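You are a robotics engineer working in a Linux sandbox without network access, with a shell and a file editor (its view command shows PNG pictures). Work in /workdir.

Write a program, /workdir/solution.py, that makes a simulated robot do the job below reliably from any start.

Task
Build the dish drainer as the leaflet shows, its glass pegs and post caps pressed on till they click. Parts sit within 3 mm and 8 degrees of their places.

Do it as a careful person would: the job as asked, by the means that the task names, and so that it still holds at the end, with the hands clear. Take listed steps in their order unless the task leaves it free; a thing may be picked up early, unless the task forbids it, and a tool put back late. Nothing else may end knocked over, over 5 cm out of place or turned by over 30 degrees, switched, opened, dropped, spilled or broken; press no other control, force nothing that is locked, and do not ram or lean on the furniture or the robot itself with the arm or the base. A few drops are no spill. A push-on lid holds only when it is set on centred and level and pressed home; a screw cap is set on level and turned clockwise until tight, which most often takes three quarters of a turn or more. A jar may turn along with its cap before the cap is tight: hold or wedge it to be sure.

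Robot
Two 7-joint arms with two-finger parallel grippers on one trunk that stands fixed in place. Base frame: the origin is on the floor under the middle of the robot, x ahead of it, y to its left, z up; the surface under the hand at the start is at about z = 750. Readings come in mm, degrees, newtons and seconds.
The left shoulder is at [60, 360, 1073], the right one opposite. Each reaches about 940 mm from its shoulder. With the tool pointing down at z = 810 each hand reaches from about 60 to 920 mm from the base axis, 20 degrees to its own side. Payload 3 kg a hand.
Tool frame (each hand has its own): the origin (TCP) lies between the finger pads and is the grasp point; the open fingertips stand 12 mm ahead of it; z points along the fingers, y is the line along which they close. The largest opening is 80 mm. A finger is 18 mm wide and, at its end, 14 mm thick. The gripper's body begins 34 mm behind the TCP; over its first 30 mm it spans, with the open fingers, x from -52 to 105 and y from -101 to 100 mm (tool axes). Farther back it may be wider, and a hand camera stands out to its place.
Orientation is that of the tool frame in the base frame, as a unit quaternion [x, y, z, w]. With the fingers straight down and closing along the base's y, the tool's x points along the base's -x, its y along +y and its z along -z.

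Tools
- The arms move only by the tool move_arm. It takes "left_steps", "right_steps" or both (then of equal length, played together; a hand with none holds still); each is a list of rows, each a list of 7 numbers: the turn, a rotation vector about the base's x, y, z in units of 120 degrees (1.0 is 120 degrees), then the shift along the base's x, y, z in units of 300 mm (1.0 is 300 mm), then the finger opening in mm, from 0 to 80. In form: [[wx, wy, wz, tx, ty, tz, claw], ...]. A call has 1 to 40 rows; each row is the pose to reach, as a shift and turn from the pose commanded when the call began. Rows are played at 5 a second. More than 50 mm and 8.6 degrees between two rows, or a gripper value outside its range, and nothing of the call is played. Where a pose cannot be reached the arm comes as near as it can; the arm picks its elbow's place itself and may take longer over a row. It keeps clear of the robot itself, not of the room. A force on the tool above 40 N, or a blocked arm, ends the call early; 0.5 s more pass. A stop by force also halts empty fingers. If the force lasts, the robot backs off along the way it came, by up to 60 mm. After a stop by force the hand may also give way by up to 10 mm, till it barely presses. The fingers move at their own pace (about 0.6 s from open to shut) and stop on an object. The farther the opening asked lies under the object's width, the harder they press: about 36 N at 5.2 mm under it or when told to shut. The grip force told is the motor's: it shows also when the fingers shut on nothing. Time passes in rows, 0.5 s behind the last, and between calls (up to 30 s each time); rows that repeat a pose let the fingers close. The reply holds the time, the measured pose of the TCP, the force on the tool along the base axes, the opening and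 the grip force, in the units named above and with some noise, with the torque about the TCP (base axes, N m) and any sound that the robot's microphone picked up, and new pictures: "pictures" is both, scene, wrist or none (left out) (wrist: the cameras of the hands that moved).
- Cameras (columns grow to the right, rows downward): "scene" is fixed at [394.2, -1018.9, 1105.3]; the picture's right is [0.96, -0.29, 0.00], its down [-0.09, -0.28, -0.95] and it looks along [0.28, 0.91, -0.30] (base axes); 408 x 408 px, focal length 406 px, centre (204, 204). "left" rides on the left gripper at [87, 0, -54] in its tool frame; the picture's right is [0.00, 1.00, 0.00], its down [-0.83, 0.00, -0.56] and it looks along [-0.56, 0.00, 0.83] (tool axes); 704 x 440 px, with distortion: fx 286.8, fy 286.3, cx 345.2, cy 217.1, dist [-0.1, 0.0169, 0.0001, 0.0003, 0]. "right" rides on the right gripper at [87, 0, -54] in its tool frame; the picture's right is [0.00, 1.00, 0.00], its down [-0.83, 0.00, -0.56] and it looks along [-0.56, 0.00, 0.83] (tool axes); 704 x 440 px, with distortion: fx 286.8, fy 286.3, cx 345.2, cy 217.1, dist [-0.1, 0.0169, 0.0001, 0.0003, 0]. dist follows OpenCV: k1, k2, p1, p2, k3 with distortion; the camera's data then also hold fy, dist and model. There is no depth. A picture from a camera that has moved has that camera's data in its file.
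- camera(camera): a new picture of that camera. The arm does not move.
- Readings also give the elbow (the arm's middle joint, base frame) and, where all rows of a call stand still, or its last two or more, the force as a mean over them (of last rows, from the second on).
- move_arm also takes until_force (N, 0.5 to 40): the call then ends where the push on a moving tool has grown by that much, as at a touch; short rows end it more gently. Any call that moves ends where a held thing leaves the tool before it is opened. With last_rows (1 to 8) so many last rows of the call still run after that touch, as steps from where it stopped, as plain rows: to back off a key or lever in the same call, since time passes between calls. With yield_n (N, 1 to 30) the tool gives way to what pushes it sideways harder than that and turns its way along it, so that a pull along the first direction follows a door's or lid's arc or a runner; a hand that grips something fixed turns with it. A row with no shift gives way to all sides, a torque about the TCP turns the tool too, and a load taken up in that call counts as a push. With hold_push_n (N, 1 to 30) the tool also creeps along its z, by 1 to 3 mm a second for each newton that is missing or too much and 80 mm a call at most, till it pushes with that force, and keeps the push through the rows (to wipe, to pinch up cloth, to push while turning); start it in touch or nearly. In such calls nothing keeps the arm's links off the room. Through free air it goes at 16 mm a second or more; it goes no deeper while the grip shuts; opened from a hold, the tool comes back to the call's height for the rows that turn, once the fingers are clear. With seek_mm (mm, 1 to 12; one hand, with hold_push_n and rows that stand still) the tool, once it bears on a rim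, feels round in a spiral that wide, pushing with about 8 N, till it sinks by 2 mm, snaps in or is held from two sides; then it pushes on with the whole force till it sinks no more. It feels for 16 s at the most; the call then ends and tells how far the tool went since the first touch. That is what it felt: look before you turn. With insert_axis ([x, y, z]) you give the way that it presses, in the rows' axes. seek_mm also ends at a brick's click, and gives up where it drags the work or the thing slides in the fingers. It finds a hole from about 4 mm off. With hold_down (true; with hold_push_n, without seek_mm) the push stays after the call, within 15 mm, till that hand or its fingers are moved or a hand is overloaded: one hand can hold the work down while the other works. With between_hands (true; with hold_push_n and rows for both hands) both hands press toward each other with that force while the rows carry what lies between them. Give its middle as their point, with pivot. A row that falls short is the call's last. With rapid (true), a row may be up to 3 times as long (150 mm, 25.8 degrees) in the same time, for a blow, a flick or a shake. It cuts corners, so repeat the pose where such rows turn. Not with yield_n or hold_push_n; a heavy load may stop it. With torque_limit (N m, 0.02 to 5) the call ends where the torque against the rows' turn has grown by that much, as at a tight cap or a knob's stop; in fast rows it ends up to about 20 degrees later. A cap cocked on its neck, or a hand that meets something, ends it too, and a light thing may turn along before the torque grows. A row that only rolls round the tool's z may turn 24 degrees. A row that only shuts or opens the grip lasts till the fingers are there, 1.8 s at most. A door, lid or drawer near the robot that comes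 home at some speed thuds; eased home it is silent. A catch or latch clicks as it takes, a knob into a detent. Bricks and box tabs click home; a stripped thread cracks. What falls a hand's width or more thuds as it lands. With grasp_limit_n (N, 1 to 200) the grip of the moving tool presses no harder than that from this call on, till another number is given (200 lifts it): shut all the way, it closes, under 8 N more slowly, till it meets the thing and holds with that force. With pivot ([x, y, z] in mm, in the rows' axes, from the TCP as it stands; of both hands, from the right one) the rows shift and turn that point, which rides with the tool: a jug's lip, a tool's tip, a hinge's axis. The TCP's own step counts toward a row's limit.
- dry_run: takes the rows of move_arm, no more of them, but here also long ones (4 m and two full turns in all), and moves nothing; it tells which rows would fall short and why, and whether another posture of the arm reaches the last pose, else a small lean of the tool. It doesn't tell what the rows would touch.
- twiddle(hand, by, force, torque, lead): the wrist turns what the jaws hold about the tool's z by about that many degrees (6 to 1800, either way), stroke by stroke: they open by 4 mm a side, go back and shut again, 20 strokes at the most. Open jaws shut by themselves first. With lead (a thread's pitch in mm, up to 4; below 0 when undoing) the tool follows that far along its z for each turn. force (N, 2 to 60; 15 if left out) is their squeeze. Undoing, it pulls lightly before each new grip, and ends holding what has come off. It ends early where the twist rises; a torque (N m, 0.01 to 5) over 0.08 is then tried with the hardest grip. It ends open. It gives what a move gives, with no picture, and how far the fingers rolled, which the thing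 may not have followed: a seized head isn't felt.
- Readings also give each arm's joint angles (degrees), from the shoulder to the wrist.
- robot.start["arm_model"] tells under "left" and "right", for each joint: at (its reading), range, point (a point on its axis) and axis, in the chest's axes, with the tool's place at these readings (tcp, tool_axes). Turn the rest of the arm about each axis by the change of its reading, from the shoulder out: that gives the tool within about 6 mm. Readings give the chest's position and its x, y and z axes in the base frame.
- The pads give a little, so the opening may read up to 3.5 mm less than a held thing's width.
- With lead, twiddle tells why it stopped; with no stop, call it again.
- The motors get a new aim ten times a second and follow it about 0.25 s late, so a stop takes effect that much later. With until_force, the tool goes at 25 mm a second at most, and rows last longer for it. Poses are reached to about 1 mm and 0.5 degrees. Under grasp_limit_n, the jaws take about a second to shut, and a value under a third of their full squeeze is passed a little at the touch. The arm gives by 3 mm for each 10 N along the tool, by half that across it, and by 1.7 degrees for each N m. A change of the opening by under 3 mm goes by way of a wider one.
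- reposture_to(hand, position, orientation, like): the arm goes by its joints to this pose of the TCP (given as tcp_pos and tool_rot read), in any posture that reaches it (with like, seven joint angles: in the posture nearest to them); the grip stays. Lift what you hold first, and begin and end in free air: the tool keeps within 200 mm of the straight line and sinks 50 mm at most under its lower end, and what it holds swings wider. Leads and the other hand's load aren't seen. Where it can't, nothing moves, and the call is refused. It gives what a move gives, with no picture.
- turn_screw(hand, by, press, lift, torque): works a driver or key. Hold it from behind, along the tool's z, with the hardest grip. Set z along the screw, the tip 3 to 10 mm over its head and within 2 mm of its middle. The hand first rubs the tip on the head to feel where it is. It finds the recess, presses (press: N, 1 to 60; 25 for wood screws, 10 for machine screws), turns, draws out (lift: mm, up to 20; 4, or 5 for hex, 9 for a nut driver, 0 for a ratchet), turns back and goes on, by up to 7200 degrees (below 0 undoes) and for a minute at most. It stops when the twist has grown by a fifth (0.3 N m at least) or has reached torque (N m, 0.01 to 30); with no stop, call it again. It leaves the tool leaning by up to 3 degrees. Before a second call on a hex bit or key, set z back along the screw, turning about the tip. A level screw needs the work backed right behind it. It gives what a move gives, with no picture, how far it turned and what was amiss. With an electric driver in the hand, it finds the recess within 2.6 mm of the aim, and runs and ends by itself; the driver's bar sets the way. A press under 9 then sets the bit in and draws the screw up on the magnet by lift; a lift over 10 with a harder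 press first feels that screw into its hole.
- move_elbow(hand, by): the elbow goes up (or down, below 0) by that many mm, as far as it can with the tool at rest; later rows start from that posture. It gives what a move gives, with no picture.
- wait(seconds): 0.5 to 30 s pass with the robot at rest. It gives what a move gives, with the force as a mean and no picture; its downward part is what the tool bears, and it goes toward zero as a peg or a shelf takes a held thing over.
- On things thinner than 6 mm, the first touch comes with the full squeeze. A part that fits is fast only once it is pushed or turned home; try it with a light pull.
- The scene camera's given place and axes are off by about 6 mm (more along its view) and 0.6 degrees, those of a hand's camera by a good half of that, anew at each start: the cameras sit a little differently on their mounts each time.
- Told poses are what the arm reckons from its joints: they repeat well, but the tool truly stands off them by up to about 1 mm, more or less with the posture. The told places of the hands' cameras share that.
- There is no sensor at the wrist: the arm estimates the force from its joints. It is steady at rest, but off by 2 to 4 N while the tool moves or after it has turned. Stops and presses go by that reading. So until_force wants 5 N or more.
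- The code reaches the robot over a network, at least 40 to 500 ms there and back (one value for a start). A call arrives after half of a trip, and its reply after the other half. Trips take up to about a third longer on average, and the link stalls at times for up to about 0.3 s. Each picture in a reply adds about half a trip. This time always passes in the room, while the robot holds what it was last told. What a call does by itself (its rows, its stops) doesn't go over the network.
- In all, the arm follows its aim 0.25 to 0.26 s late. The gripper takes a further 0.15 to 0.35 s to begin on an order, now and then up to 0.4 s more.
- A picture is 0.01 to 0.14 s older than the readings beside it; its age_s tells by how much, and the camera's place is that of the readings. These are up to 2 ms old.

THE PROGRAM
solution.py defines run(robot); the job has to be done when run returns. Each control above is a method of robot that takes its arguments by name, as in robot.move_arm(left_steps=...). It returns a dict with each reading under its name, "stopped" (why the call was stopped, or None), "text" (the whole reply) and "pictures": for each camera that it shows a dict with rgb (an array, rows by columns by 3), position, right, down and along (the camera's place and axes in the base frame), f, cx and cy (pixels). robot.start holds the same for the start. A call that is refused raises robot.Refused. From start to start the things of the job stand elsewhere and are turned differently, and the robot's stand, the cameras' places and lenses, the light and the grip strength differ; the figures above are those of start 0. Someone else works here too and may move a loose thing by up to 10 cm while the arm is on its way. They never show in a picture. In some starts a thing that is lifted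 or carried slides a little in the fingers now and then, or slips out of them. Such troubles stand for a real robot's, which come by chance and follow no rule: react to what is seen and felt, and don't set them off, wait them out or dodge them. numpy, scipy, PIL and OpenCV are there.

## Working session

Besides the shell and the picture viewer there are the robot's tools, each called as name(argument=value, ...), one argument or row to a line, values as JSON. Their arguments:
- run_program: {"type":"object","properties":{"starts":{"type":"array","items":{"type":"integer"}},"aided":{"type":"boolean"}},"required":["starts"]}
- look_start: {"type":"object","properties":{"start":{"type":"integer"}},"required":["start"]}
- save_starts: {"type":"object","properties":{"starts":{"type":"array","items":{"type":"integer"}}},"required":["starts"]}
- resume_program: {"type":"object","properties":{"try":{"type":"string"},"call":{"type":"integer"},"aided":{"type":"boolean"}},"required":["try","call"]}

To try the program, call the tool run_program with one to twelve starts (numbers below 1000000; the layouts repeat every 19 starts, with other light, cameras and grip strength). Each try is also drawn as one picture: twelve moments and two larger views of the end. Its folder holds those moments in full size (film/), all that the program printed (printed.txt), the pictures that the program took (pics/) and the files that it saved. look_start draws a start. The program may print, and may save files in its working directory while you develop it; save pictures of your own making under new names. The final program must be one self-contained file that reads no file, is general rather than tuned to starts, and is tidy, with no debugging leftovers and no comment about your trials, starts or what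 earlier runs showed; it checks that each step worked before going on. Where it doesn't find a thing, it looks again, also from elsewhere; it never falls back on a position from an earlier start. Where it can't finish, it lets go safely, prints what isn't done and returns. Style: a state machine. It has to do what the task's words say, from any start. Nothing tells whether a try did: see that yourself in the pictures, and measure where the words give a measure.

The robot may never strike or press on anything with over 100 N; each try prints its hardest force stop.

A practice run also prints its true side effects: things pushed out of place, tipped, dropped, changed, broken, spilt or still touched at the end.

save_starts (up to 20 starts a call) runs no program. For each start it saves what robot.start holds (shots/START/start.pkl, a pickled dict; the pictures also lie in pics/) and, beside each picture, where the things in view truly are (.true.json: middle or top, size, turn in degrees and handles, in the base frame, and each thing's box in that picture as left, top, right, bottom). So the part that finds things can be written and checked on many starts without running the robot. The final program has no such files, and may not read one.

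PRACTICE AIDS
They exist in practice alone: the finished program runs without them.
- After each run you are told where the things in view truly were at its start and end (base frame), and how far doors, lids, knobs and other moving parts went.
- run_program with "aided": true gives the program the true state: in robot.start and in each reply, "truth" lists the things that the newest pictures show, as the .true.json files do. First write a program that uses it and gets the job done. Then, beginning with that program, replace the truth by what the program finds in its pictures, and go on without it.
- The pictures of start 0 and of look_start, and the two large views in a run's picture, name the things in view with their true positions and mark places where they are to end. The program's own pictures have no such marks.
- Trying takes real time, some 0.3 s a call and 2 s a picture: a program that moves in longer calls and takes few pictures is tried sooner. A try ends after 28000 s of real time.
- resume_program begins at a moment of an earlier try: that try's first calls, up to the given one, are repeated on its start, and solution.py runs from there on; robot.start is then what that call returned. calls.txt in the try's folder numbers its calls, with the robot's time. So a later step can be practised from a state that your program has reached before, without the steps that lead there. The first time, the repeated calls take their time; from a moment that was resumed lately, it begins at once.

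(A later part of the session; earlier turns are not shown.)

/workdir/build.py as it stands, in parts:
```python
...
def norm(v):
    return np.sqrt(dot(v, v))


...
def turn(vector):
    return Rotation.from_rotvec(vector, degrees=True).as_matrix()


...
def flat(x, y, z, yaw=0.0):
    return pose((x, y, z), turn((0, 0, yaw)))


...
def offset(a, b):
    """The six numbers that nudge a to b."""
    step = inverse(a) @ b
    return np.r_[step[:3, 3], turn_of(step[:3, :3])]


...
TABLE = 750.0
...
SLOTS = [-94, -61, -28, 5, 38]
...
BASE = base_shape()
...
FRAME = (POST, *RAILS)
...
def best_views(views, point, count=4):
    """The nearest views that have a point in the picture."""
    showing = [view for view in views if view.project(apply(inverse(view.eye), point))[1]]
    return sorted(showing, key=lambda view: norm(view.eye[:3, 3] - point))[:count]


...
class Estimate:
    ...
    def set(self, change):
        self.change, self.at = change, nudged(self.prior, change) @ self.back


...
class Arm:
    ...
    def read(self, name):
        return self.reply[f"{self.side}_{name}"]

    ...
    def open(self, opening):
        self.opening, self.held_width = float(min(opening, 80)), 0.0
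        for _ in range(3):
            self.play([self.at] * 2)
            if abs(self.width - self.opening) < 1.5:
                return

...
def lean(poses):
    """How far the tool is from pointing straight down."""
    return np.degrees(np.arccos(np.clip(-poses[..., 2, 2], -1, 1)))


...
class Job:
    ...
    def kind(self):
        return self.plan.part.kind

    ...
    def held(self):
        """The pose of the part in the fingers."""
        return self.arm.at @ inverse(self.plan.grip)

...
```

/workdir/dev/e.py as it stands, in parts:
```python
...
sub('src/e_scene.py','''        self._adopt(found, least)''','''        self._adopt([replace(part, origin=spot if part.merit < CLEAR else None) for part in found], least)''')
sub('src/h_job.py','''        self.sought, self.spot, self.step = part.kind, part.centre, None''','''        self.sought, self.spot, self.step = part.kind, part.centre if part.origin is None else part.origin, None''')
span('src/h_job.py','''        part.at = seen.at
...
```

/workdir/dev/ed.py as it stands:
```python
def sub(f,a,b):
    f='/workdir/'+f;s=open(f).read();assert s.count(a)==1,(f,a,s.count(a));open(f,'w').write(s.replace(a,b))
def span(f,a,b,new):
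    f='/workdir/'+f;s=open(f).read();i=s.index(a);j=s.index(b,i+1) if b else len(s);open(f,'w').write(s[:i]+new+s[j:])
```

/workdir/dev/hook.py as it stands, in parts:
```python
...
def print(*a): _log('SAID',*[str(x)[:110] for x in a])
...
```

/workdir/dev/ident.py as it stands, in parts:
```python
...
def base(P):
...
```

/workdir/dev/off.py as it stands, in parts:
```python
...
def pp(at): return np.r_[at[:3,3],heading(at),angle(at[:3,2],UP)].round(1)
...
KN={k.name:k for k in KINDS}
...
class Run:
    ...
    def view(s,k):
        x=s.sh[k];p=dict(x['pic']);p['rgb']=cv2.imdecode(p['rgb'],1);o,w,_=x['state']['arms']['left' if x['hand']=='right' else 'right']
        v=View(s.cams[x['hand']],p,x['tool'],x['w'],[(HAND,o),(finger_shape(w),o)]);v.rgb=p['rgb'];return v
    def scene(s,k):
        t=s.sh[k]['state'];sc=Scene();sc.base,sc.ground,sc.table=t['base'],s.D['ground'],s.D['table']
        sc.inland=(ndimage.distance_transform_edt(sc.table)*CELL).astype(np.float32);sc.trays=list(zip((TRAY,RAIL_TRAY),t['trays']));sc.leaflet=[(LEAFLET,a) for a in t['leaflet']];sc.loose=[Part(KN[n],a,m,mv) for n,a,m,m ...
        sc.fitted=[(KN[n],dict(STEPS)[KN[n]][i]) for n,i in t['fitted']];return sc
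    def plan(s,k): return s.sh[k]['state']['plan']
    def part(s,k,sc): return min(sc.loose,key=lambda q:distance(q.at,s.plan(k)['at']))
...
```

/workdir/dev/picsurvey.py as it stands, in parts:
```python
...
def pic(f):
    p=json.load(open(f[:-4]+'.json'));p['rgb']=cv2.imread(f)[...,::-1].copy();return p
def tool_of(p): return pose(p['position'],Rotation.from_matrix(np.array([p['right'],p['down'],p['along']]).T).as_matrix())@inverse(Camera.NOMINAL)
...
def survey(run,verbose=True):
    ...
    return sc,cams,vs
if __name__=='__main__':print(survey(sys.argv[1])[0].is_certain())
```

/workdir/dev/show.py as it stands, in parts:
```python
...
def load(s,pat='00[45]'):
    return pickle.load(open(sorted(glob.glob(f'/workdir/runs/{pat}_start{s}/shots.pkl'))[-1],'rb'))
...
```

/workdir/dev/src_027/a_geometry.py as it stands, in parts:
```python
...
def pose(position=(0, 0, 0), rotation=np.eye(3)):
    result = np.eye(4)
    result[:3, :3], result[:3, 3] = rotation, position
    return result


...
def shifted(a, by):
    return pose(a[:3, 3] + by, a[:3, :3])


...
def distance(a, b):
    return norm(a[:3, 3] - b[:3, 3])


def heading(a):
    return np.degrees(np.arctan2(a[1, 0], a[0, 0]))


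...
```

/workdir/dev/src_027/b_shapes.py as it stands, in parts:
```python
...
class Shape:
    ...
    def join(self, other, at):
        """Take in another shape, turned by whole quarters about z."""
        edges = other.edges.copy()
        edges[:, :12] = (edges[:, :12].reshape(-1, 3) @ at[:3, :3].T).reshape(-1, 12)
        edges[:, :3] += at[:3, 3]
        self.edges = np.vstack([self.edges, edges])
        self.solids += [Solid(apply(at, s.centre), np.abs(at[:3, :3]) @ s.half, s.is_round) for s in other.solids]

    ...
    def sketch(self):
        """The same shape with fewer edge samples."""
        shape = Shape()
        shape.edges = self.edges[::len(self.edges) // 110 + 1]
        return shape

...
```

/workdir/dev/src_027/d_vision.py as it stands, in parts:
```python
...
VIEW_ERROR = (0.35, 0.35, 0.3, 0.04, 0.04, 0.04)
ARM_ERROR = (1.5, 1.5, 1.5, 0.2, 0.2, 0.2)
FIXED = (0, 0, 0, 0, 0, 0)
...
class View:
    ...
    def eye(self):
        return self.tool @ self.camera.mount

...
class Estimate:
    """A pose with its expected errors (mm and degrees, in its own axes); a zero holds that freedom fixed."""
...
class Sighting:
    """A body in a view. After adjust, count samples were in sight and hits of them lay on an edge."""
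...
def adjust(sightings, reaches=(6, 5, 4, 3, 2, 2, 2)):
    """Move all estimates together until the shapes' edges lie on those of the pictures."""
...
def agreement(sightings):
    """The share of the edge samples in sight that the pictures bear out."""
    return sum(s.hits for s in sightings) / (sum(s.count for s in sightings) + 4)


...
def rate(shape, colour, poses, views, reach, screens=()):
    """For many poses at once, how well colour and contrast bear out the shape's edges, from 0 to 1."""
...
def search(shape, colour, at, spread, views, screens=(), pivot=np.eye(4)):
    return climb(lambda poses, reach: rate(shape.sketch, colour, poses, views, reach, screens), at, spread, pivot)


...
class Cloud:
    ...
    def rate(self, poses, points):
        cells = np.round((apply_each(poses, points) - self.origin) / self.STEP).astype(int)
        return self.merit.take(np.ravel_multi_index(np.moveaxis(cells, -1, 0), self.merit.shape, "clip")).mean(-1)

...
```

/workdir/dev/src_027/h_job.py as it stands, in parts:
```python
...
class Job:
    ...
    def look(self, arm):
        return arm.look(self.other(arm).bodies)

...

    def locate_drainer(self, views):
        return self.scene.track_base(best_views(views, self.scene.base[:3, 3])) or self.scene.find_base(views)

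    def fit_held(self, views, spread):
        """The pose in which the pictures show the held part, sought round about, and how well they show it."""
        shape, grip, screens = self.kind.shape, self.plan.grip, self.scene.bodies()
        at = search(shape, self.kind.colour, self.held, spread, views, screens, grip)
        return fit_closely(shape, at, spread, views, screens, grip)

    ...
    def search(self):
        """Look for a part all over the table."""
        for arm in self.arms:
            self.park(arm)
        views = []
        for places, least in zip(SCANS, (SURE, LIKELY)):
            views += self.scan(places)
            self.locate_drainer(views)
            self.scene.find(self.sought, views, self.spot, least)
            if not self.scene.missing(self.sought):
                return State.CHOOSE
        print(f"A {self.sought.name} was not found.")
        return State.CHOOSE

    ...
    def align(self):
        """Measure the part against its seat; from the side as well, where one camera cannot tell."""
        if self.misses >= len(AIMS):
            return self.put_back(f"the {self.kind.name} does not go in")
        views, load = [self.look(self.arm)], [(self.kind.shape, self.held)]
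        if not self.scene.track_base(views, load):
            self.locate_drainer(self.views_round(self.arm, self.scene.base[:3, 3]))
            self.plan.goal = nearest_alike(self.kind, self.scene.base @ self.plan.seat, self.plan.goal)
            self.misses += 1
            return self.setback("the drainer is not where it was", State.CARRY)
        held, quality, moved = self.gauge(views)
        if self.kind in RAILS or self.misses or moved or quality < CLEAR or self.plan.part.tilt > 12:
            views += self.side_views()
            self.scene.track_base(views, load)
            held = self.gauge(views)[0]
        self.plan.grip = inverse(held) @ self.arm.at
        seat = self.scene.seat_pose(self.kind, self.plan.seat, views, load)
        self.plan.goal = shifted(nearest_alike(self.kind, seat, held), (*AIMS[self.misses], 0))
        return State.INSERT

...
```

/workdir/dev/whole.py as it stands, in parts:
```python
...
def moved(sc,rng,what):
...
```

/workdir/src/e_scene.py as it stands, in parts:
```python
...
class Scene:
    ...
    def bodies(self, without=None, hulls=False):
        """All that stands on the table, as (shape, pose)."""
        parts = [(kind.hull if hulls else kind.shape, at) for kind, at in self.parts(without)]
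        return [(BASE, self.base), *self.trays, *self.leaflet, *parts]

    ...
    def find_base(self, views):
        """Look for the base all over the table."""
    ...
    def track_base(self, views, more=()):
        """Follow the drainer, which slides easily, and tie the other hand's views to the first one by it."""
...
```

```bash
cd /workdir/dev && export OMP_NUM_THREADS=1; cat > t240.py <<'E'
from picsurvey import *
sc,cams,vs=survey('027_start240',False)
print('leaflet',pp(sc.leaflet[0][1]))
pickle.dump((sc.base,sc.ground,sc.table,[a for _,a in sc.trays],sc.leaflet[0][1],[(p.kind.name,p.at) for p in sc.loose]),open('cache/scene240.pkl','wb'))
for f in sorted(glob.glob('../runs/027_start240/pics/*.png'))[38:70]:
    t=tool_of(pic(f));print(f[-13:-4],t[:3,3].round(),'z',t[:3,2].round(2),'x',t[:3,0].round(2))
E
python t240.py; sed -n '/^HAND = /,/^$/p;/^LEAFLET/,+1p' ../src/c_models.py | head -30; ls ../runs/027_start240/film
```

```text
leaflet [856.6 115.4 750.    6.2  60. ]
/174_left [630. 107. 856.] z [-0.  0. -1.] x [-1. -0.  0.]
/187_left [668.  69. 897.] z [-0.01 -0.   -1.  ] x [-1.    0.01  0.01]
/191_left [676. 391. 896.] z [ 0.   -0.01 -1.  ] x [-0.12 -0.99  0.01]
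/193_left [567. 403. 896.] z [-0. -0. -1.] x [-0.11 -0.99  0.  ]
/197_left [622. 397. 851.] z [ 0.  0. -1.] x [-0.11 -0.99 -0.  ]
/204_left [668. 156. 855.] z [ 0.01  0.   -1.  ] x [-1.    0.01 -0.01]
/210_left [666. 102. 898.] z [ 0.01  0.   -1.  ] x [-1.    0.01 -0.01]
/212_left [632. 396. 895.] z [ 0.   -0.01 -1.  ] x [-0.11 -0.99  0.01]
/214_left [522. 408. 896.] z [-0.  0. -1.] x [-0.11 -0.99 -0.  ]
/218_left [577. 403. 851.] z [-0.  0. -1.] x [-0.11 -0.99 -0.  ]
/224_left [667. 189. 857.] z [ 0.  0. -1.] x [-1.    0.01 -0.  ]
/233_left [668. 135. 900.] z [-0. -0. -1.] x [-1.    0.02  0.  ]
/235_left [586. 402. 896.] z [-0. -0. -1.] x [-0.11 -0.99  0.  ]
/237_left [478. 413. 896.] z [-0. -0. -1.] x [-0.11 -0.99  0.  ]
/240_left [532. 408. 851.] z [-0.  0. -1.] x [-0.11 -0.99 -0.  ]
/247_left [668. 223. 856.] z [ 0.  0. -1.] x [-1.    0.01 -0.  ]
/256_left [668. 168. 897.] z [-0. -0. -1.] x [-1.    0.01  0.  ]
/258_left [543. 407. 896.] z [-0. -0. -1.] x [-0.11 -0.99  0.  ]
/260_left [433. 418. 896.] z [-0. -0. -1.] x [-0.11 -0.99  0.  ]
/264_left [488. 412. 851.] z [ 0.  0. -1.] x [-0.11 -0.99 -0.  ]
/270_left [668. 255. 857.] z [ 0.  0. -1.] x [-1.  0. -0.]
/272_left [647.  62. 993.] z [ 0.06 -0.01 -1.  ] x [-1.    0.   -0.06]
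/274_left [648. 262. 994.] z [ 0.06  0.01 -1.  ] x [-1.   -0.   -0.06]
/276_left [775. 261. 965.] z [-0.29 -0.   -0.96] x [-0.96  0.    0.29]
/279_left [749.  96. 976.] z [-0.14 -0.   -0.99] x [-0.99 -0.    0.14]
/293_left [488. 412. 854.] z [ 0. -0. -1.] x [-0.12 -0.99  0.  ]
/301_left [543. 406. 923.] z [ 0.  0. -1.] x [-0.11 -0.99 -0.  ]
/303_left [433. 419. 923.] z [-0. -0. -1.] x [-0.12 -0.99  0.  ]
/306_left [488. 414. 860.] z [-0.01 -0.1  -1.  ] x [-0.11 -0.99  0.1 ]
/313_left [669. 223. 872.] z [-0.    0.01 -1.  ] x [-1.    0.01  0.  ]
317_right [538.  -5. 983.] z [ 0.17  0.3  -0.94] x [-0.47 -0.82 -0.34]
/330_left [669. 222. 869.] z [-0.02 -0.03 -1.  ] x [-1.    0.    0.02]
HAND = hand_shape()
BASE = base_shape()
LEAFLET = leaflet_shape()
LEAFLET = leaflet_shape()
LEAFLET_LEAN = pose(rotation=turn((0, -60, 0)))
LEAFLET_LEAN = pose(rotation=turn((0, -60, 0)))

00_0s.png
01_24s.png
02_91s.png
03_151s.png
04_216s.png
05_270s.png
06_373s.png
07_464s.png
08_641s.png
09_790s.png
10_1027s.png
11_1115s.png
```

```bash
cd /workdir/dev; export OMP_NUM_THREADS=1; sed -n '/def find_base/,/def chart_room/p' ../src/e_scene.py; sed -n '/^def agreement/,/^def batches/p;/^def climb/,/^def calibrate_on_fingers/p' ../src/d_vision.py
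```

```text
    def find_base(self, views):
        """Look for the base all over the table."""
        tries = []
        for x, y, yaw in patches(colour_map(views, "green", TABLE + FLOOR), 300, 190, 1, range(0, 180, 3)):
            tries += [search(BASE, None, flat(x, y, TABLE, yaw + k), (4, 4, 0, 0, 0, 1.5), views) for k in (0, 180)]
        if not tries:
            return False
        best = tries[rate(BASE, None, tries, views, 2).argmax()]
        at, quality = fit(BASE, best, (5, 5, 0, 0, 0, 2), views)
        if quality > 0.35:
            self.base = at
        return quality > 0.35

    def track_base(self, views, more=()):
        """Follow the drainer, which slides easily, and tie the other hand's views to the first one by it."""
        if not views:
            return False
        frame = Shape()
        frame.join(BASE, np.eye(4))
        for kind, seat in self.fitted:
            if kind in FRAME:
                frame.join(kind.shape, seat)
        screens = [body for body in self.bodies()[1:] if body[0] not in [kind.shape for kind in FRAME]] + list(more)
        for reach, least in ((0, 0.5), (5, 0.5), (12, 0.5), (0, 0.4)):
            spread = (reach, reach, 0, 0, 0, reach / 3)
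            at = search(frame, None, self.base, spread, views, screens) if reach else self.base
            body = Estimate(flat(*at[:2, 3], TABLE, heading(at)), (3, 3, 0.7, 0.1, 0.1, 1))
            errors = [FIXED] + [VIEW_ERROR if view.camera is views[0].camera else ARM_ERROR for view in views[1:]]
            sightings = [Sighting(view, frame, body, screens, Estimate(view.tool, error))
                         for view, error in zip(views, errors)]
            adjust(sightings)
            self.quality = [agreement([s]) for s in sightings]
            if agreement(sightings) > least:
                self.base = body.at
                for sighting in sightings:
                    sighting.view.tool = sighting.tool.at
                return True
        return False

    def seat_pose(self, kind, seat, views, more=()):
        """Where a part belongs now; the tips of the posts that it goes on are looked up, as posts have some play."""
        at = self.base @ seat
        posts = [self.base @ place for other, place in self.fitted if other is POST
                 and kind.hull.holds(apply(inverse(seat), [[*place[:2, 3], seat[2, 3] + 1]]), 0)[0]]
        if not posts:
            return at
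        screens = [body for body in self.bodies() if body[0] is not POST.shape] + list(more)
        seen = [fit(POST.shape, post, (0.3, 0.3, 0.3, 0.6, 0.6, 0), views, screens)[0] for post in posts]
        due, found = (apply_each(inverse(at) @ poses, POST.size[2] * UP[None])[:, 0] for poses in (posts, seen))
        yaw = np.degrees(np.cross(due, found)[:, 2].sum() / (np.sum(due[:, :2] ** 2) + 1))
        return at @ flat(*(found - due).mean(0)[:2], 0, yaw)

    def chart_room(self, views):
def agreement(sightings):
    """The share of the edge samples in sight that the pictures bear out."""
    return sum(s.hits for s in sightings) / (sum(s.count for s in sightings) + 4)


def fit(shape, at, spread, views, screens=(), pivot=np.eye(4), reaches=(6, 5, 4, 3, 2, 2, 2)):
    body = Estimate(at, spread, pivot)
    sightings = [Sighting(view, shape, body, screens) for view in views]
    adjust(sightings, reaches)
    return body.at, agreement(sightings)


def fit_closely(shape, at, spread, views, screens, pivot):
    """A fit that is led by the colour cues, and ends on whatever edges are there."""
    body = Estimate(at, spread, pivot)
    adjust([Sighting(view, shape, body, screens) for view in views], (5, 4, 3))
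    sightings = [Sighting(view, shape.plain, body, screens) for view in views]
    adjust(sightings, (2, 2))
    return body.at, agreement(sightings)


def rate(shape, colour, poses, views, reach, screens=()):
    """For many poses at once, how well colour and contrast bear out the shape's edges, from 0 to 1."""
    poses = np.asarray(poses)
    total, count = np.zeros(len(poses)), np.zeros(len(poses))
    for view in views:
        at = inverse(view.eye) @ poses
        if not view.project(apply(at[0], shape.edges[:, :3]))[1].any():
            continue
        eyes = -np.einsum("nji,nj->ni", at[:, :3, :3], at[:, :3, 3])
        points, tangents, facing = shape.outline(eyes[:, None])
        pixels, normals, seen = view.edges(at, points, tangents)
        seen &= facing & view.sees(apply(poses[0], points[0]), screens)
        inner, outer = pixels - reach * normals, pixels + reach * normals
        step = sample(view.tone, inner) - sample(view.tone, outer)
        merit = np.tanh(contrast(step, shape.edges[:, 12:15]) / 0.2)
        if colour:
            seen &= view.clear(pixels) | (norm(points - eyes[:, None]) < IN_HAND)
            merit = np.maximum(merit, np.tanh(norm(step) / 0.2) * (1 - sample(view.colour(colour), outer)))
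            merit *= np.maximum(sample(view.colour(colour), inner), shape.edges[:, 13] < 0)
        total, count = total + np.sum(merit * seen, 1), count + seen.sum(1)
    return total / (np.maximum(count, 0.8 * count[0]) + 0.1 * len(shape.edges))


# A post is read in strips across it. Their places along it, and how far each gives way to an end in a slanting view:
STRIPS = np.array([(-4, 5, 14, 23, 32, 42, 52, 61, 70, 79, 90, 101, 112),
                   (-7, 7, 5, 3, 2, 0, -2, -3, -5, -7, 7, 2, -3)], np.float32)
STRETCHES = np.repeat(np.eye(4) / (1, 8, 1, 2), (1, 8, 1, 2), 0)
# What each cue counts for at the foot, along the shaft, at the shoulder and along the pin.
POST_CUES = np.array([
    (0, 0.41, -0.48, -0.16),        # edges as far apart as the shaft's
    (-0.23, 0.28, 0, 0),            # the weaker of the two
    (0, 0, 0, 0.44),                # edges as far apart as the pin's
    (0, -0.75, 0.48, 0),            # change from strip to strip
    (0.3, -0.36, -0.3, -0.47),      # the least change along the middle
    (0, 0.21, 0, 0.23),             # change beside it
    (0, 0.1, 0, 0),                 # brighter than what is beside it
    (0, 0.27, 0, 0.45),             # another hue than what is beside it
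    (0, -0.29, 0, 0),               # another hue than steel
    (0, 0.04, -0.07, -0.25),        # in sight at all
])


def batches(poses):
def climb(rating, at, spread, pivot=np.eye(4)):
    """The best rated pose round about a rough one, by ever narrower draws."""
    random, spread = np.random.default_rng(0), np.array(spread, float)
    for scale, reach in ((1, 4), (0.7, 4), (0.45, 3), (0.25, 2.5), (0.12, 2)):
        draws = random.normal(size=(25 * np.count_nonzero(spread), 6)) * spread * scale
        draws[0] = 0
        poses = at @ pivot @ nudges(draws) @ inverse(pivot)
        at = poses[rating(poses, reach).argmax()]
    return at


def search(shape, colour, at, spread, views, screens=(), pivot=np.eye(4)):
    return climb(lambda poses, reach: rate(shape.sketch, colour, poses, views, reach, screens), at, spread, pivot)


def calibrate_on_fingers(camera, views):
```

View /workdir/runs/027_start240/pics/174_left.png

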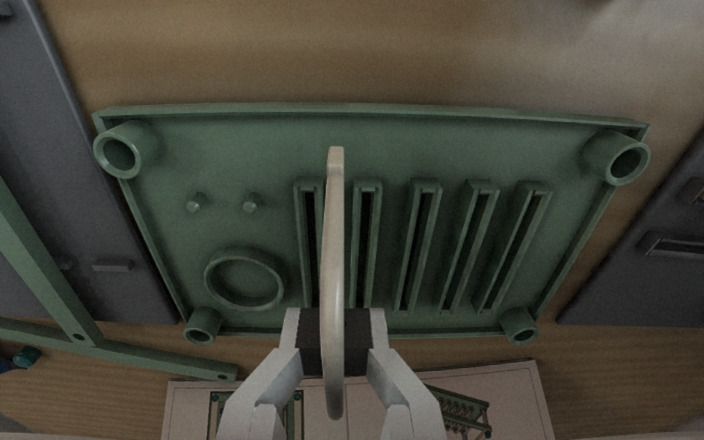

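```bash
cd /workdir/dev && export OMP_NUM_THREADS=1; grep -n "SLOTS" ../src/*.py | head -4; cat > alias.py <<'E'
from picsurvey import *
from multiprocessing import Pool
def one(name):
    R=Run(name);rng=np.random.default_rng(len(R.sh));out=[];t0=time.time();n=0
    ks=[k for k,x in enumerate(R.sh[:-1]) if x['tag']=='align' and R.sh[k-1]['tag']!='align']
    for k in ks[:5]+ks[5::2]:
        sc=R.scene(k);kind=KN[R.plan(k)['kind']];load=[(kind.shape,R.held(k))];v=R.view(k)
        if not sc.track_base([v],load):continue
        true=sc.base;q=sc.quality[0]
        for i in range(8):
            d=rng.uniform(15,70)*turn((0,0,rng.uniform(0,360)))[0] if i>1 else np.array([(33,-33)[i],0,0])
            sc.base=true@flat(*d[:2],0,rng.normal());n+=1
            if sc.track_base([v],load) and norm((sc.base-true)[:2,3])>1.5:out.append(f'{kind.name[-4:]} {offset(true,sc.base)[[0,1,5]].round().astype(int).tolist()} {sc.quality[0]:.2f}/{q:.2f}'.replace(', ',','))
    return f'{name} n{n} {time.time()-t0:.0f}s wrong {len(out)} {sorted(set(out))}'
if __name__=='__main__':
    for o in Pool(2).imap(one,sys.argv[1:]):print(o,flush=True)
E
timeout 500 python alias.py 025_start212 025_start213 025_start216 025_start220
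```

```text
../src/c_models.py:8:SLOTS = [-94, -61, -28, 5, 38]
../src/c_models.py:24:    for x in SLOTS:
../src/c_models.py:225:    (HOOP, [flat(x, 0, FLOOR, 90) for x in SLOTS]),
025_start212 n104 24s wrong 16 [' cup [-33,0,0] 0.49/0.88', ' cup [33,0,0] 0.61/0.88', 'hoop [-33,0,0] 0.42/0.75', 'hoop [-33,0,0] 0.43/0.85', 'hoop [-33,0,0] 0.49/0.76', 'hoop [-33,0,0] 0.53/0.89', 'hoop [0,31,0] 0.51/0.76', 'hoop [33,0,0] 0.55/0.76', 'hoop [33,0,0] 0.61/0.89', 'hoop [33,1,0] 0.51/0.75', 'post [-33,0,0] 0.45/0.76', 'rail [-33,0,0] 0.57/0.73', 'rail [-33,0,0] 0.57/0.75', 'rail [13,0,0] 0.51/0.73', 'rail [32,1,1] 0.48/0.75']
025_start213 n104 24s wrong 20 [' cup [-33,0,0] 0.40/0.85', ' peg [-33,0,0] 0.41/0.79', ' peg [33,0,0] 0.43/0.79', 'hoop [-33,0,0] 0.42/0.79', 'hoop [-33,0,0] 0.63/0.91', 'hoop [-66,0,0] 0.53/0.91', 'hoop [0,22,0] 0.58/0.86', 'hoop [33,0,0] 0.40/0.72', 'hoop [33,0,0] 0.52/0.91', 'hoop [33,0,0] 0.59/0.88', 'hoop [33,0,0] 0.61/0.86', 'hoop [33,1,0] 0.60/0.86', 'hoop [33,27,0] 0.42/0.88', 'post [-33,0,0] 0.49/0.72', 'rail [-33,-1,1] 0.52/0.76', 'rail [-33,0,0] 0.42/0.71', 'rail [33,0,0] 0.52/0.71', 'rail [33,0,0] 0.55/0.76']
025_start216 n104 24s wrong 20 [' cup [-33,0,0] 0.50/0.86', ' cup [33,0,0] 0.54/0.86', ' peg [-33,0,0] 0.41/0.88', ' peg [33,0,0] 0.50/0.88', 'hoop [-33,0,0] 0.43/0.83', 'hoop [-33,0,0] 0.49/0.90', 'hoop [-33,0,0] 0.52/0.91', 'hoop [-33,0,0] 0.53/0.91', 'hoop [-33,0,0] 0.57/0.93', 'hoop [0,-9,0] 0.60/0.93', 'hoop [33,0,0] 0.40/0.83', 'hoop [33,0,0] 0.50/0.91', 'hoop [33,0,0] 0.53/0.93', 'post [-33,0,0] 0.46/0.79', 'rail [-33,0,0] 0.45/0.64', 'rail [-33,0,0] 0.52/0.68', 'rail [33,0,0] 0.41/0.64', 'rail [33,1,0] 0.45/0.68']
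025_start220 n104 24s wrong 18 [' cup [-33,0,0] 0.42/0.80', ' cup [33,0,0] 0.47/0.80', ' peg [33,0,0] 0.46/0.84', 'hoop [-33,0,0] 0.41/0.74', 'hoop [-33,0,0] 0.57/0.89', 'hoop [-33,0,0] 0.59/0.89', 'hoop [33,0,0] 0.48/0.89', 'hoop [33,0,0] 0.50/0.85', 'hoop [33,0,0] 0.51/0.89', 'post [-33,0,0] 0.43/0.75', 'post [31,0,0] 0.52/0.75', 'rail [-28,0,0] 0.41/0.77', 'rail [-33,0,0] 0.52/0.70', 'rail [-33,1,0] 0.53/0.77', 'rail [23,1,0] 0.42/0.77', 'rail [27,1,0] 0.50/0.77', 'rail [33,0,0] 0.41/0.70']
```

```bash
cd /workdir/dev && export OMP_NUM_THREADS=1; sed -n '/^def distance/,/^$/p' ../src/a_geometry.py; python - <<'E'
from ed import *
span('src/e_scene.py','''        for reach, least in ((0, 0.5), (5, 0.5), (12, 0.5), (0, 0.4)):''','''                for sighting in sightings:''','''        errors = [FIXED] + [VIEW_ERROR if view.camera is views[0].camera else ARM_ERROR for view in views[1:]]

        def sighted(rough):
            body = Estimate(flat(*rough[:2, 3], TABLE, heading(rough)), (3, 3, 0.7, 0.1, 0.1, 1))
            found = [Sighting(view, frame, body, screens, Estimate(view.tool, error))
                     for view, error in zip(views, errors)]
            adjust(found)
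            return found

        for reach, least in ((0, 0.5), (5, 0.5), (12, 0.5), (0, 0.4)):
            spread = (reach, reach, 0, 0, 0, reach / 3)
            sightings = sighted(search(frame, None, self.base, spread, views, screens) if reach else self.base)
            rival = sweep(frame, sightings[0].body.at, views, screens)
            if distance(rival, sightings[0].body.at) > 2:
                sightings = max(sightings, sighted(rival), key=agreement)
            self.quality = [agreement([s]) for s in sightings]
            if agreement(sightings) > least:
                self.base = sightings[0].body.at
''')
sub('src/d_vision.py','''def calibrate_on_fingers(''','''def sweep(shape, at, views, screens):
    """The best rated pose along a shape's level axes: its slots and rims also match in part when they are shifted."""
    for axis in np.eye(3)[[0, 1, 0]]:
        tries = [at @ pose(way * axis) for way in (0, *np.arange(-102, 103, 1.5))]
        at = tries[rate(shape.sketch, None, tries, views, 3, screens).argmax()]
    return at


def calibrate_on_fingers(''')
sub('src/h_job.py','''        views, load = [self.look(self.arm)], [(self.kind.shape, self.held)]
        if not self.scene.track_base(views, load):''','''        views, load, before = [self.look(self.arm)], [(self.kind.shape, self.held)], self.scene.base
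        if not self.scene.track_base(views, load) or distance(before, self.scene.base) > 8:''')
sub('dev/alias.py','''            if sc.track_base([v],load) and norm(''','''            if not sc.track_base([v],load):lost+=1
            elif norm(''')
sub('dev/alias.py',';n=0',';n=lost=0')
sub('dev/alias.py','n{n} ','n{n} lost{lost} ')
sub('dev/alias.py','''        true=sc.base;''','''        if distance(sc.base,R.scene(k).base)>3:out.append(f'JUMP{k}')
        true=sc.base;''')
E
grep -n "sweep" ../src/*.py | grep -v "def sweep" | cut -c1-90; timeout 560 python alias.py 025_start212 025_start213 025_start216 025_start220
```

```text
def distance(a, b):
    return norm(a[:3, 3] - b[:3, 3])

../src/e_scene.py:287:            rival = sweep(frame, sightings[0].body.at, views, screen
../src/g_plan.py:406:            sweep = np.concatenate([pose(share * way) @ tools for sha
../src/g_plan.py:407:            caught = np.where(relief.depth(apply_each(sweep, fingers)
../src/g_plan.py:408:            totals = [costs + (hand_cost(arm, relief, sweep) + caught
025_start212 n104 lost34 32s wrong 17 [' cup [-2,0,0] 0.44/0.88', ' cup [-2,0,0] 0.46/0.88', ' cup [-2,0,0] 0.49/0.88', ' cup [-2,0,0] 0.54/0.88', ' cup [33,0,0] 0.61/0.88', 'hoop [0,-2,0] 0.50/0.75', 'hoop [0,-2,0] 0.56/0.75', 'hoop [0,16,0] 0.43/0.75', 'hoop [0,27,0] 0.42/0.75', 'hoop [0,4,0] 0.50/0.75', 'hoop [0,6,0] 0.56/0.89', 'hoop [33,1,0] 0.51/0.75', 'rail [-18,0,0] 0.45/0.73', 'rail [-33,0,0] 0.44/0.73', 'rail [-33,0,0] 0.57/0.73', 'rail [13,0,0] 0.51/0.73', 'rail [13,0,0] 0.53/0.75']
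025_start213 n104 lost35 32s wrong 8 ['hoop [0,17,0] 0.60/0.86', 'hoop [0,2,-1] 0.52/0.91', 'hoop [0,2,-1] 0.69/0.86', 'hoop [33,27,0] 0.42/0.88', 'post [-33,0,0] 0.49/0.72', 'rail [-33,-1,1] 0.50/0.78', 'rail [33,0,0] 0.52/0.71', 'rail [4,0,0] 0.52/0.78']
025_start216 n104 lost36 35s wrong 9 [' cup [-6,0,0] 0.40/0.86', ' cup [33,0,0] 0.54/0.86', ' peg [-1,1,-1] 0.50/0.88', 'post [-1,2,1] 0.44/0.77', 'rail [-33,0,0] 0.45/0.64', 'rail [-33,0,0] 0.52/0.68', 'rail [33,0,0] 0.41/0.64', 'rail [33,1,0] 0.45/0.68', 'rail [43,0,0] 0.44/0.68']
025_start220 n104 lost37 33s wrong 7 [' peg [-2,0,0] 0.48/0.84', 'rail [-17,1,0] 0.51/0.77', 'rail [-33,0,0] 0.52/0.70', 'rail [-7,0,0] 0.54/0.70', 'rail [-8,0,0] 0.51/0.70', 'rail [2,0,0] 0.57/0.77', 'rail [3,0,0] 0.46/0.70']
```

```bash
cd /workdir/dev && export OMP_NUM_THREADS=1; sed -n '/def sketch/,/^$/p' ../src/b_shapes.py; sed -n '/def parts/,/def relief/p' ../src/e_scene.py; sed -n '/^class Sighting/,/^def agreement/p' ../src/d_vision.py; cat > alias2.py <<'E'
from picsurvey import *
for name in('025_start212','025_start216'):
  R=Run(name);ks=[k for k,x in enumerate(R.sh[:-1]) if x['tag']=='align' and R.sh[k-1]['tag']!='align']
  for k in ks[::2]+ks[7:8]:
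    sc=R.scene(k);kind=KN[R.plan(k)['kind']];load=[(kind.shape,R.held(k))];v=R.view(k);sc.track_base([v],load);true=sc.base;o=[]
    for d in(33,-33):
        sc.base=true@flat(d,0,0,0);scr=sc.bodies()[1:]+load;ways=np.r_[0,np.arange(-102,103,1.5)];tr=[sc.base@pose((w,0,0)) for w in ways]
        for sh,col,reach in((BASE.sketch,None,3),(BASE,None,2),(BASE,'green',3)):
            r=rate(sh,col,tr,[v],reach,scr);o.append(f'{ways[r.argmax()]+d:.0f}')
    print(kind.name[-4:],' '.join(o),end=' | ')
print(len(BASE.edges),len(BASE.sketch.edges))
E
python alias2.py
```

```text
    def sketch(self):
        """The same shape with fewer edge samples."""
        shape = Shape()
        shape.edges = self.edges[::len(self.edges) // 110 + 1]
        return shape

    def parts(self, without=None):
        """The loose and the fitted parts, as (kind, pose)."""
        return ([(part.kind, part.at) for part in self.loose if part is not without]
                + [(kind, self.base @ seat) for kind, seat in self.fitted])

    def bodies(self, without=None, hulls=False):
        """All that stands on the table, as (shape, pose)."""
        parts = [(kind.hull if hulls else kind.shape, at) for kind, at in self.parts(without)]
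        return [(BASE, self.base), *self.trays, *self.leaflet, *parts]

    def relief(self, without=None, more=()):
class Sighting:
    """A body in a view. After adjust, count samples were in sight and hits of them lay on an edge."""

    def __init__(self, view, shape, body, screens=(), tool=None, mount=None):
        self.view, self.shape, self.body = view, shape, body
        self.tool = tool or Estimate(view.tool, VIEW_ERROR)
        self.mount = mount or Estimate(view.camera.mount)
        self.count = self.hits = 0
        points = shape.outline(inverse(self.placed())[:3, 3])[0]
        self.open = view.sees(apply(body.at, points), screens)
        if body is not tool:
            in_tool = apply(inverse(view.tool) @ body.at, points)
            self.open &= ~view.gripper.hides(in_tool, view.camera.mount[:3, 3], -0.4)

    def placed(self):
        return inverse(self.tool.at @ self.mount.at) @ self.body.at

    def equations(self, reach, columns):
        """Weighted rows that tie the free numbers to the edges found within so many pixels."""
        at = self.placed()
        eye = inverse(at)[:3, 3]
        points, tangents, facing = self.shape.outline(eye)
        pixels, normals, inside = self.view.edges(at, points, tangents)
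        seen = self.open & facing & inside & ~self.shape.hides(points, eye, -0.4)
        seen &= self.view.clear(pixels) | (norm(points - eye) < IN_HAND)
        points, pixels, normals = points[seen], pixels[seen], normals[seen]
        way, strength = self.view.find_edges(pixels, normals, self.shape.edges[seen, 12:15], reach)
        on_edge = np.abs(way) < np.maximum(0.9, 0.65 * self.view.focal[0] / norm(points - eye))
        self.count, self.hits = len(way), np.sum(on_edge * np.minimum(strength / 0.04, 1))
        scale = max(0.6, reach / 2.5)
        weight = np.sqrt(np.minimum(strength / 0.08, 1)) / (1 + (way / scale) ** 2) / (1.5 * scale)
        rows = np.zeros((len(way), len(columns)))
        for estimate in {self.body, self.tool, self.mount}:
            change = estimate.change
            for k in estimate.free:
                estimate.set(change + 0.01 * np.eye(6)[k])
                moved = self.view.project(apply(self.placed(), points))[0] - pixels
                rows[:, columns[estimate, k]] = dot(moved, normals) / 0.01
            estimate.set(change)
        return rows * weight[:, None], way * weight


def adjust(sightings, reaches=(6, 5, 4, 3, 2, 2, 2)):
    """Move all estimates together until the shapes' edges lie on those of the pictures."""
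    estimates = list(dict.fromkeys(e for s in sightings for e in (s.body, s.tool, s.mount)))
    columns = {key: n for n, key in enumerate((e, k) for e in estimates for k in e.free)}
    stiffness = np.array([e.spread[k] ** -2 for e, k in columns])
    for reach in reaches:
        matrix, vector = np.diag(stiffness), -stiffness * [e.change[k] for e, k in columns]
        for sighting in sightings:
            rows, way = sighting.equations(reach, columns)
            matrix, vector = matrix + rows.T @ rows, vector + rows.T @ way
        sightings = [s for s in sightings if s.count]
        step = np.linalg.solve(matrix, vector)
        for e in estimates:
            e.set(e.change + [step[columns[e, k]] if e.spread[k] else 0 for k in range(6)])


def agreement(sightings):
hoop 0 0 0 0 0 0 | hoop 0 0 0 0 0 0 | hoop 0 0 0 0 0 0 |  peg 0 -2 0 0 0 0 | post 0 0 0 -2 0 0 | post -2 0 0 0 0 0 | rail -33 0 2 28 26 2 | rail 0 0 -2 0 0 -2 |  cap -2 0 0 24 2 2 |  cap 0 0 -2 2 2 3 |  cup 8 33 0 0 0 0 | hoop 0 0 0 0 0 0 | hoop 0 0 0 0 0 0 | hoop 0 0 0 0 0 0 |  peg 0 0 0 0 0 0 | post 26 0 2 -8 0 2 | post 0 0 0 0 0 0 | rail -51 0 2 -18 0 2 | rail 12 33 32 -24 0 -34 |  cap -2 -2 -2 58 -3 -3 |  cap 22 -8 -22 27 26 -24 |  cup 20 0 0 0 0 0 | 1114 102
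```

```bash
cd /workdir/dev && export OMP_NUM_THREADS=1; python - <<'E'
from ed import *
span('src/e_scene.py','''        screens = [body for body in self.bodies()[1:] if body[0] not in''','''            self.quality = [agreement''','''        around = [*self.trays, *self.leaflet, *((part.kind.shape, part.at) for part in self.loose), *more]
        errors = [FIXED] + [VIEW_ERROR if view.camera is views[0].camera else ARM_ERROR for view in views[1:]]

        def screens(at):
            return around + [(kind.shape, at @ seat) for kind, seat in self.fitted if kind not in FRAME]

        def sighted(rough):
            body = Estimate(flat(*rough[:2, 3], TABLE, heading(rough)), (3, 3, 0.7, 0.1, 0.1, 1))
            found = [Sighting(view, frame, body, screens(rough), Estimate(view.tool, error))
                     for view, error in zip(views, errors)]
            adjust(found)
            return found

        for reach, least in ((0, 0.5), (5, 0.5), (12, 0.5), (0, 0.4)):
            at, spread = self.base, (reach, reach, 0, 0, 0, reach / 3)
            sightings = sighted(search(frame, None, at, spread, views, screens(at)) if reach else at)
            if least < agreement(sightings) < 0.72:     # the slots and rims also match in part when they are shifted
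                at = sightings[0].body.at
                rivals = [at @ pose((way * (SLOTS[1] - SLOTS[0]), 0, 0)) for way in (-1, 1)]
                rivals.append(search_crosswise(BASE, "green", at, views[:2], screens(at)))
                rivals = [sighted(rival) for rival in rivals if distance(rival, at) > 2]
                sightings = max([sightings, *rivals], key=agreement)
''')
span('src/d_vision.py','def sweep(','def calibrate_on_fingers(','''def search_crosswise(shape, colour, at, views, screens):
    """The best rated pose within 100 mm along a shape's level axes."""
    for axis in np.eye(3)[[0, 1, 0]]:
        tries = [at @ pose(way * axis) for way in (0, *np.arange(-102, 103, 1.5))]
        at = tries[rate(shape, colour, tries, views, 3, screens).argmax()]
    return at


''')
sub('dev/alias.py','''            elif norm(''','''            elif distance(prior,sc.base)>8:jumps+=1;bad+=norm((sc.base-true)[:2,3])>4
            elif norm(''')
sub('dev/alias.py','sc.base=true@flat','prior=sc.base=true@flat')
sub('dev/alias.py','n=lost=0','n=lost=jumps=bad=0')
sub('dev/alias.py','lost{lost} ','lost{lost} jumps{jumps} (off {bad}) ')
E
cat > alias3.py <<'E'
from picsurvey import *
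from multiprocessing import Pool
def one(name):
    R=Run(name);rng=np.random.default_rng(len(R.sh));out=[];t0=time.time()
    for k in [k for k,x in enumerate(R.sh[:-5]) if x['tag']=='look_round' and R.sh[k-1]['tag']!='look_round'][:3]:
        sc=R.scene(k);mk=lambda:[R.view(i) for i in range(k,k+4) if R.sh[i]['tag']=='look_round']
        if not sc.track_base(mk()):continue
        true=sc.base;o=f'#{k} fitted{len(sc.fitted)}:'
        o+=' find '+(f'{norm((sc.base-true)[:2,3]):.0f}/{abs(offset(true,sc.base)[5]):.0f}' if sc.find_base(mk()) else '-')+' |'
        for i in range(7):
            d=rng.uniform(15,70)*turn((0,0,rng.uniform(0,360)))[0] if i>1 else np.array([(33,-66)[i],0,0])
            sc.base=true@flat(*d[:2],0,rng.normal())
            o+=f' {norm((sc.base-true)[:2,3]):.0f}' if sc.track_base(mk()) else ' -'
        out.append(o)
    return f'{name} {time.time()-t0:.0f}s {out}'
if __name__=='__main__':
    for o in Pool(2).imap(one,sys.argv[1:]):print(o,flush=True)
E
timeout 300 python alias.py 025_start212 025_start213 025_start216 025_start220; timeout 250 python alias3.py $(cd ../runs; grep -l look_round 02[456]*/log.txt | cut -d/ -f1 | head -12)
```

```text
025_start212 n104 lost80 jumps24 (off 1) 29s wrong 0 []
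025_start213 n104 lost66 jumps38 (off 1) 31s wrong 0 []
025_start216 n104 lost76 jumps28 (off 0) 32s wrong 0 []
025_start220 n104 lost68 jumps36 (off 1) 31s wrong 0 []
024_start207 23s ['#11 fitted0: find 0/0 | 0 0 0 0 0 - -', '#23 fitted1: find 0/0 | 0 0 - - - - 0', '#29 fitted1: find 21/0 | 0 0 0 - - 0 0']
024_start208 7s ['#59 fitted8: find 0/0 | 0 - - - 0 - -']
024_start211 11s ['#118 fitted16: find - | - - - - - - -']
025_start207 11s ['#80 fitted12: find - | 0 - - - - 0 -']
025_start215 11s ['#79 fitted11: find 0/0 | 0 - 0 - - 0 -']
025_start217 16s ['#56 fitted9: find - | 0 - - 0 0 0 -', '#93 fitted14: find 0/0 | 0 33 - 0 0 - 0']
025_start220 9s ['#15 fitted0: find 0/0 | 0 0 0 0 0 0 0']
025_start221 7s ['#77 fitted8: find 0/0 | 0 - - - - - 0']
026_start223 21s ['#15 fitted0: find 0/0 | 0 - - - - - 0', '#27 fitted1: find 0/0 | 0 0 - 0 0 0 0', '#44 fitted3: find 0/0 | - - - - - 0 -']
026_start224 15s ['#24 fitted1: find 0/0 | 0 0 0 0 0 0 0', '#36 fitted2: find 0/0 | 0 0 0 0 0 - 0']
026_start225 31s ['#11 fitted0: find 23/180 | 0 0 - - - 0 -', '#28 fitted2: find 0/0 | 0 - 0 - - - -', '#120 fitted16: find - | 0 - 0 - 0 0 -']
026_start228 12s ['#19 fitted0: find 0/0 | 0 0 0 - 0 0 -', '#30 fitted1: find 0/0 | 0 0 - - 0 0 0']
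```

```bash
cd /workdir/dev && export OMP_NUM_THREADS=1; python - <<'E'
from ed import *
sub('src/e_scene.py','''            if least < agreement(sightings) < 0.72:     # the slots''','''            if agreement(sightings) < 0.72:     # the slots''')
sub('src/e_scene.py','''    def find_base(self, views):
        """Look for the base all over the table."""''','''    def find_base(self, views, like=None):
        """Look for the base all over the table; if a pose is given, the same way round as in that."""''')
sub('src/e_scene.py','''        if not tries:
            return False
        best = tries[rate(BASE''','''        tries = [at for at in tries if like is None or at[:3, 0] @ like[:3, 0] > 0]
        if not tries:
            return False
        best = tries[rate(BASE''')
sub('src/e_scene.py','''    def seat_pose(self, kind''','''    def locate_base(self, views):
        """Find the drainer again, however far it has been moved."""
        before = self.base
        if self.track_base(best_views(views, before[:3, 3])):
            return True
        if self.find_base(views, before) and self.track_base(best_views(views, self.base[:3, 3])):
            return True
        self.base = before
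        return False

    def seat_pose(self, kind''')
span('src/h_job.py','    def locate_drainer(','    def fit_held(','')
s=open('../src/h_job.py').read();open('../src/h_job.py','w').write(s.replace('self.locate_drainer(','self.scene.locate_base('))
sub('dev/alias3.py',"if sc.track_base(mk()) else ' -'","if sc.locate_base(mk()) else ' -'")
sub('dev/alias3.py',"range(7)","range(1,5)")
sub('dev/alias3.py',"uniform(15,70)","uniform(30,100)")
E
timeout 400 python alias3.py 024_start207 024_start208 024_start211 025_start207 025_start217 025_start221 026_start223 026_start225 | sed 's/find [^|]*|//g'; cat > t247.py <<'E'
from picsurvey import *
fs=sorted(glob.glob('../runs/027_start247/pics/*.json'))
for f in fs[-62:]:
    t=tool_of(json.load(open(f)));print(f.split('/')[-1][:5],t[:3,3].round().astype(int).tolist(),int(lean(t)),end='; ')
E
python t247.py; ls ../runs/027_start247/film | tr '\n' ' '; grep -v move_arm ../runs/027_start247/calls.txt | tail -28 | tr '\n' ';'
```

```text
024_start207 13s ['#11 fitted0:  0 0 0 0', '#23 fitted1:  0 0 0 0', '#29 fitted1:  0 0 0 0']
024_start208 4s ['#59 fitted8:  0 0 0 0']
024_start211 5s ['#118 fitted16:  - - - -']
025_start207 25s ['#80 fitted12:  0 0 0 0']
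025_start217 17s ['#56 fitted9:  - - - 0', '#93 fitted14:  33 15 0 0']
025_start221 9s ['#77 fitted8:  0 0 0 0']
026_start223 14s ['#15 fitted0:  0 0 0 0', '#27 fitted1:  0 0 0 0', '#44 fitted3:  0 0 0 0']
026_start225 24s ['#11 fitted0:  0 0 0 0', '#28 fitted2:  0 0 0 0', '#120 fitted16:  0 0 0 -']
558_r [759, -341, 928] 17; 561_r [644, -377, 852] 0; 563_r [646, -268, 851] 0; 566_r [646, -322, 799] 0; 572_r [669, 30, 908] 0; 575_l [668, 292, 1056] 19; 582_r [668, 29, 887] 0; 584_r [669, 29, 875] 0; 589_r [668, -25, 931] 0; 592_r [572, -582, 843] 0; 594_r [514, -488, 844] 0; 597_r [544, -534, 784] 0; 604_r [800, -77, 916] 0; 607_l [572, 83, 1058] 19; 613_r [799, -78, 896] 0; 615_r [798, -78, 882] 0; 620_r [789, -77, 951] 0; 623_r [585, -435, 852] 0; 625_r [585, -325, 852] 0; 628_r [586, -379, 799] 0; 637_r [565, -480, 955] 3; 639_r [565, -279, 956] 3; 641_r [671, -280, 913] 31; 643_r [670, -480, 912] 31; 645_r [585, -435, 852] 0; 647_r [586, -325, 852] 0; 650_r [585, -379, 799] 0; 658_r [535, -44, 910] 0; 661_l [339, 151, 1024] 0; 667_r [534, -44, 890] 0; 669_r [534, -45, 877] 0; 675_r [590, -45, 945] 0; 677_r [879, -338, 835] 30; 680_r [837, -440, 835] 29; 684_r [894, -405, 786] 29; 692_r [798, 29, 919] 30; 700_r [746, 72, 956] 29; 704_r [862, -407, 842] 15; 707_r [852, -299, 842] 14; 710_r [879, -351, 786] 15; 716_r [798, -124, 918] 14; 723_r [791, -182, 963] 15; 725_r [830, -480, 844] 0; 728_r [825, -369, 844] 0; 731_r [827, -423, 786] 0; 738_r [537, 31, 918] 0; 748_r [563, -18, 966] 0; 751_r [774, -510, 853] 0; 753_r [773, -401, 854] 0; 756_r [774, -456, 794] 0; 762_r [535, -121, 919] 0; 770_r [573, -160, 966] 0; 775_l [535, -67, 967] 0; 783_l [521, 84, 966] 0; 791_l [753, -10, 962] 14; 804_r [808, -182, 963] 14; 806_r [754, -86, 963] 14; 812_l [535, -67, 967] 0; 829_l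 [507, 79, 966] 0; 832_l [562, -18, 966] 0; 835_l [754, -9, 963] 14; 848_r [792, -182, 964] 14; 00_0s.png 01_38s.png 02_116s.png 03_167s.png 04_242s.png 05_377s.png 06_518s.png 07_799s.png 08_934s.png 09_1105s.png 10_1362s.png 11_1540s.png 84 186.7 s move_elbow;172 351.1 s move_elbow;198 398.5 s move_elbow;207 413.9 s move_elbow;221 443.7 s move_elbow;223 446.0 s dry_run;287 570.0 s move_elbow;290 574.0 s move_elbow;293 577.9 s move_elbow;465 913.2 s dry_run;521 1017.6 s dry_run;552 1075.5 s dry_run;602 1170.7 s move_elbow;604 1173.0 s dry_run;619 1198.4 s move_elbow;624 1209.0 s move_elbow;628 1215.5 s move_elbow;635 1230.1 s move_elbow;643 1241.8 s move_elbow;647 1252.8 s move_elbow;650 1256.5 s move_elbow;693 1335.2 s move_elbow;732 1407.8 s move_elbow;736 1413.0 s move_elbow;741 1423.3 s move_elbow;764 1475.4 s move_elbow;772 1490.4 s move_elbow;775 1498.8 s move_elbow;
```

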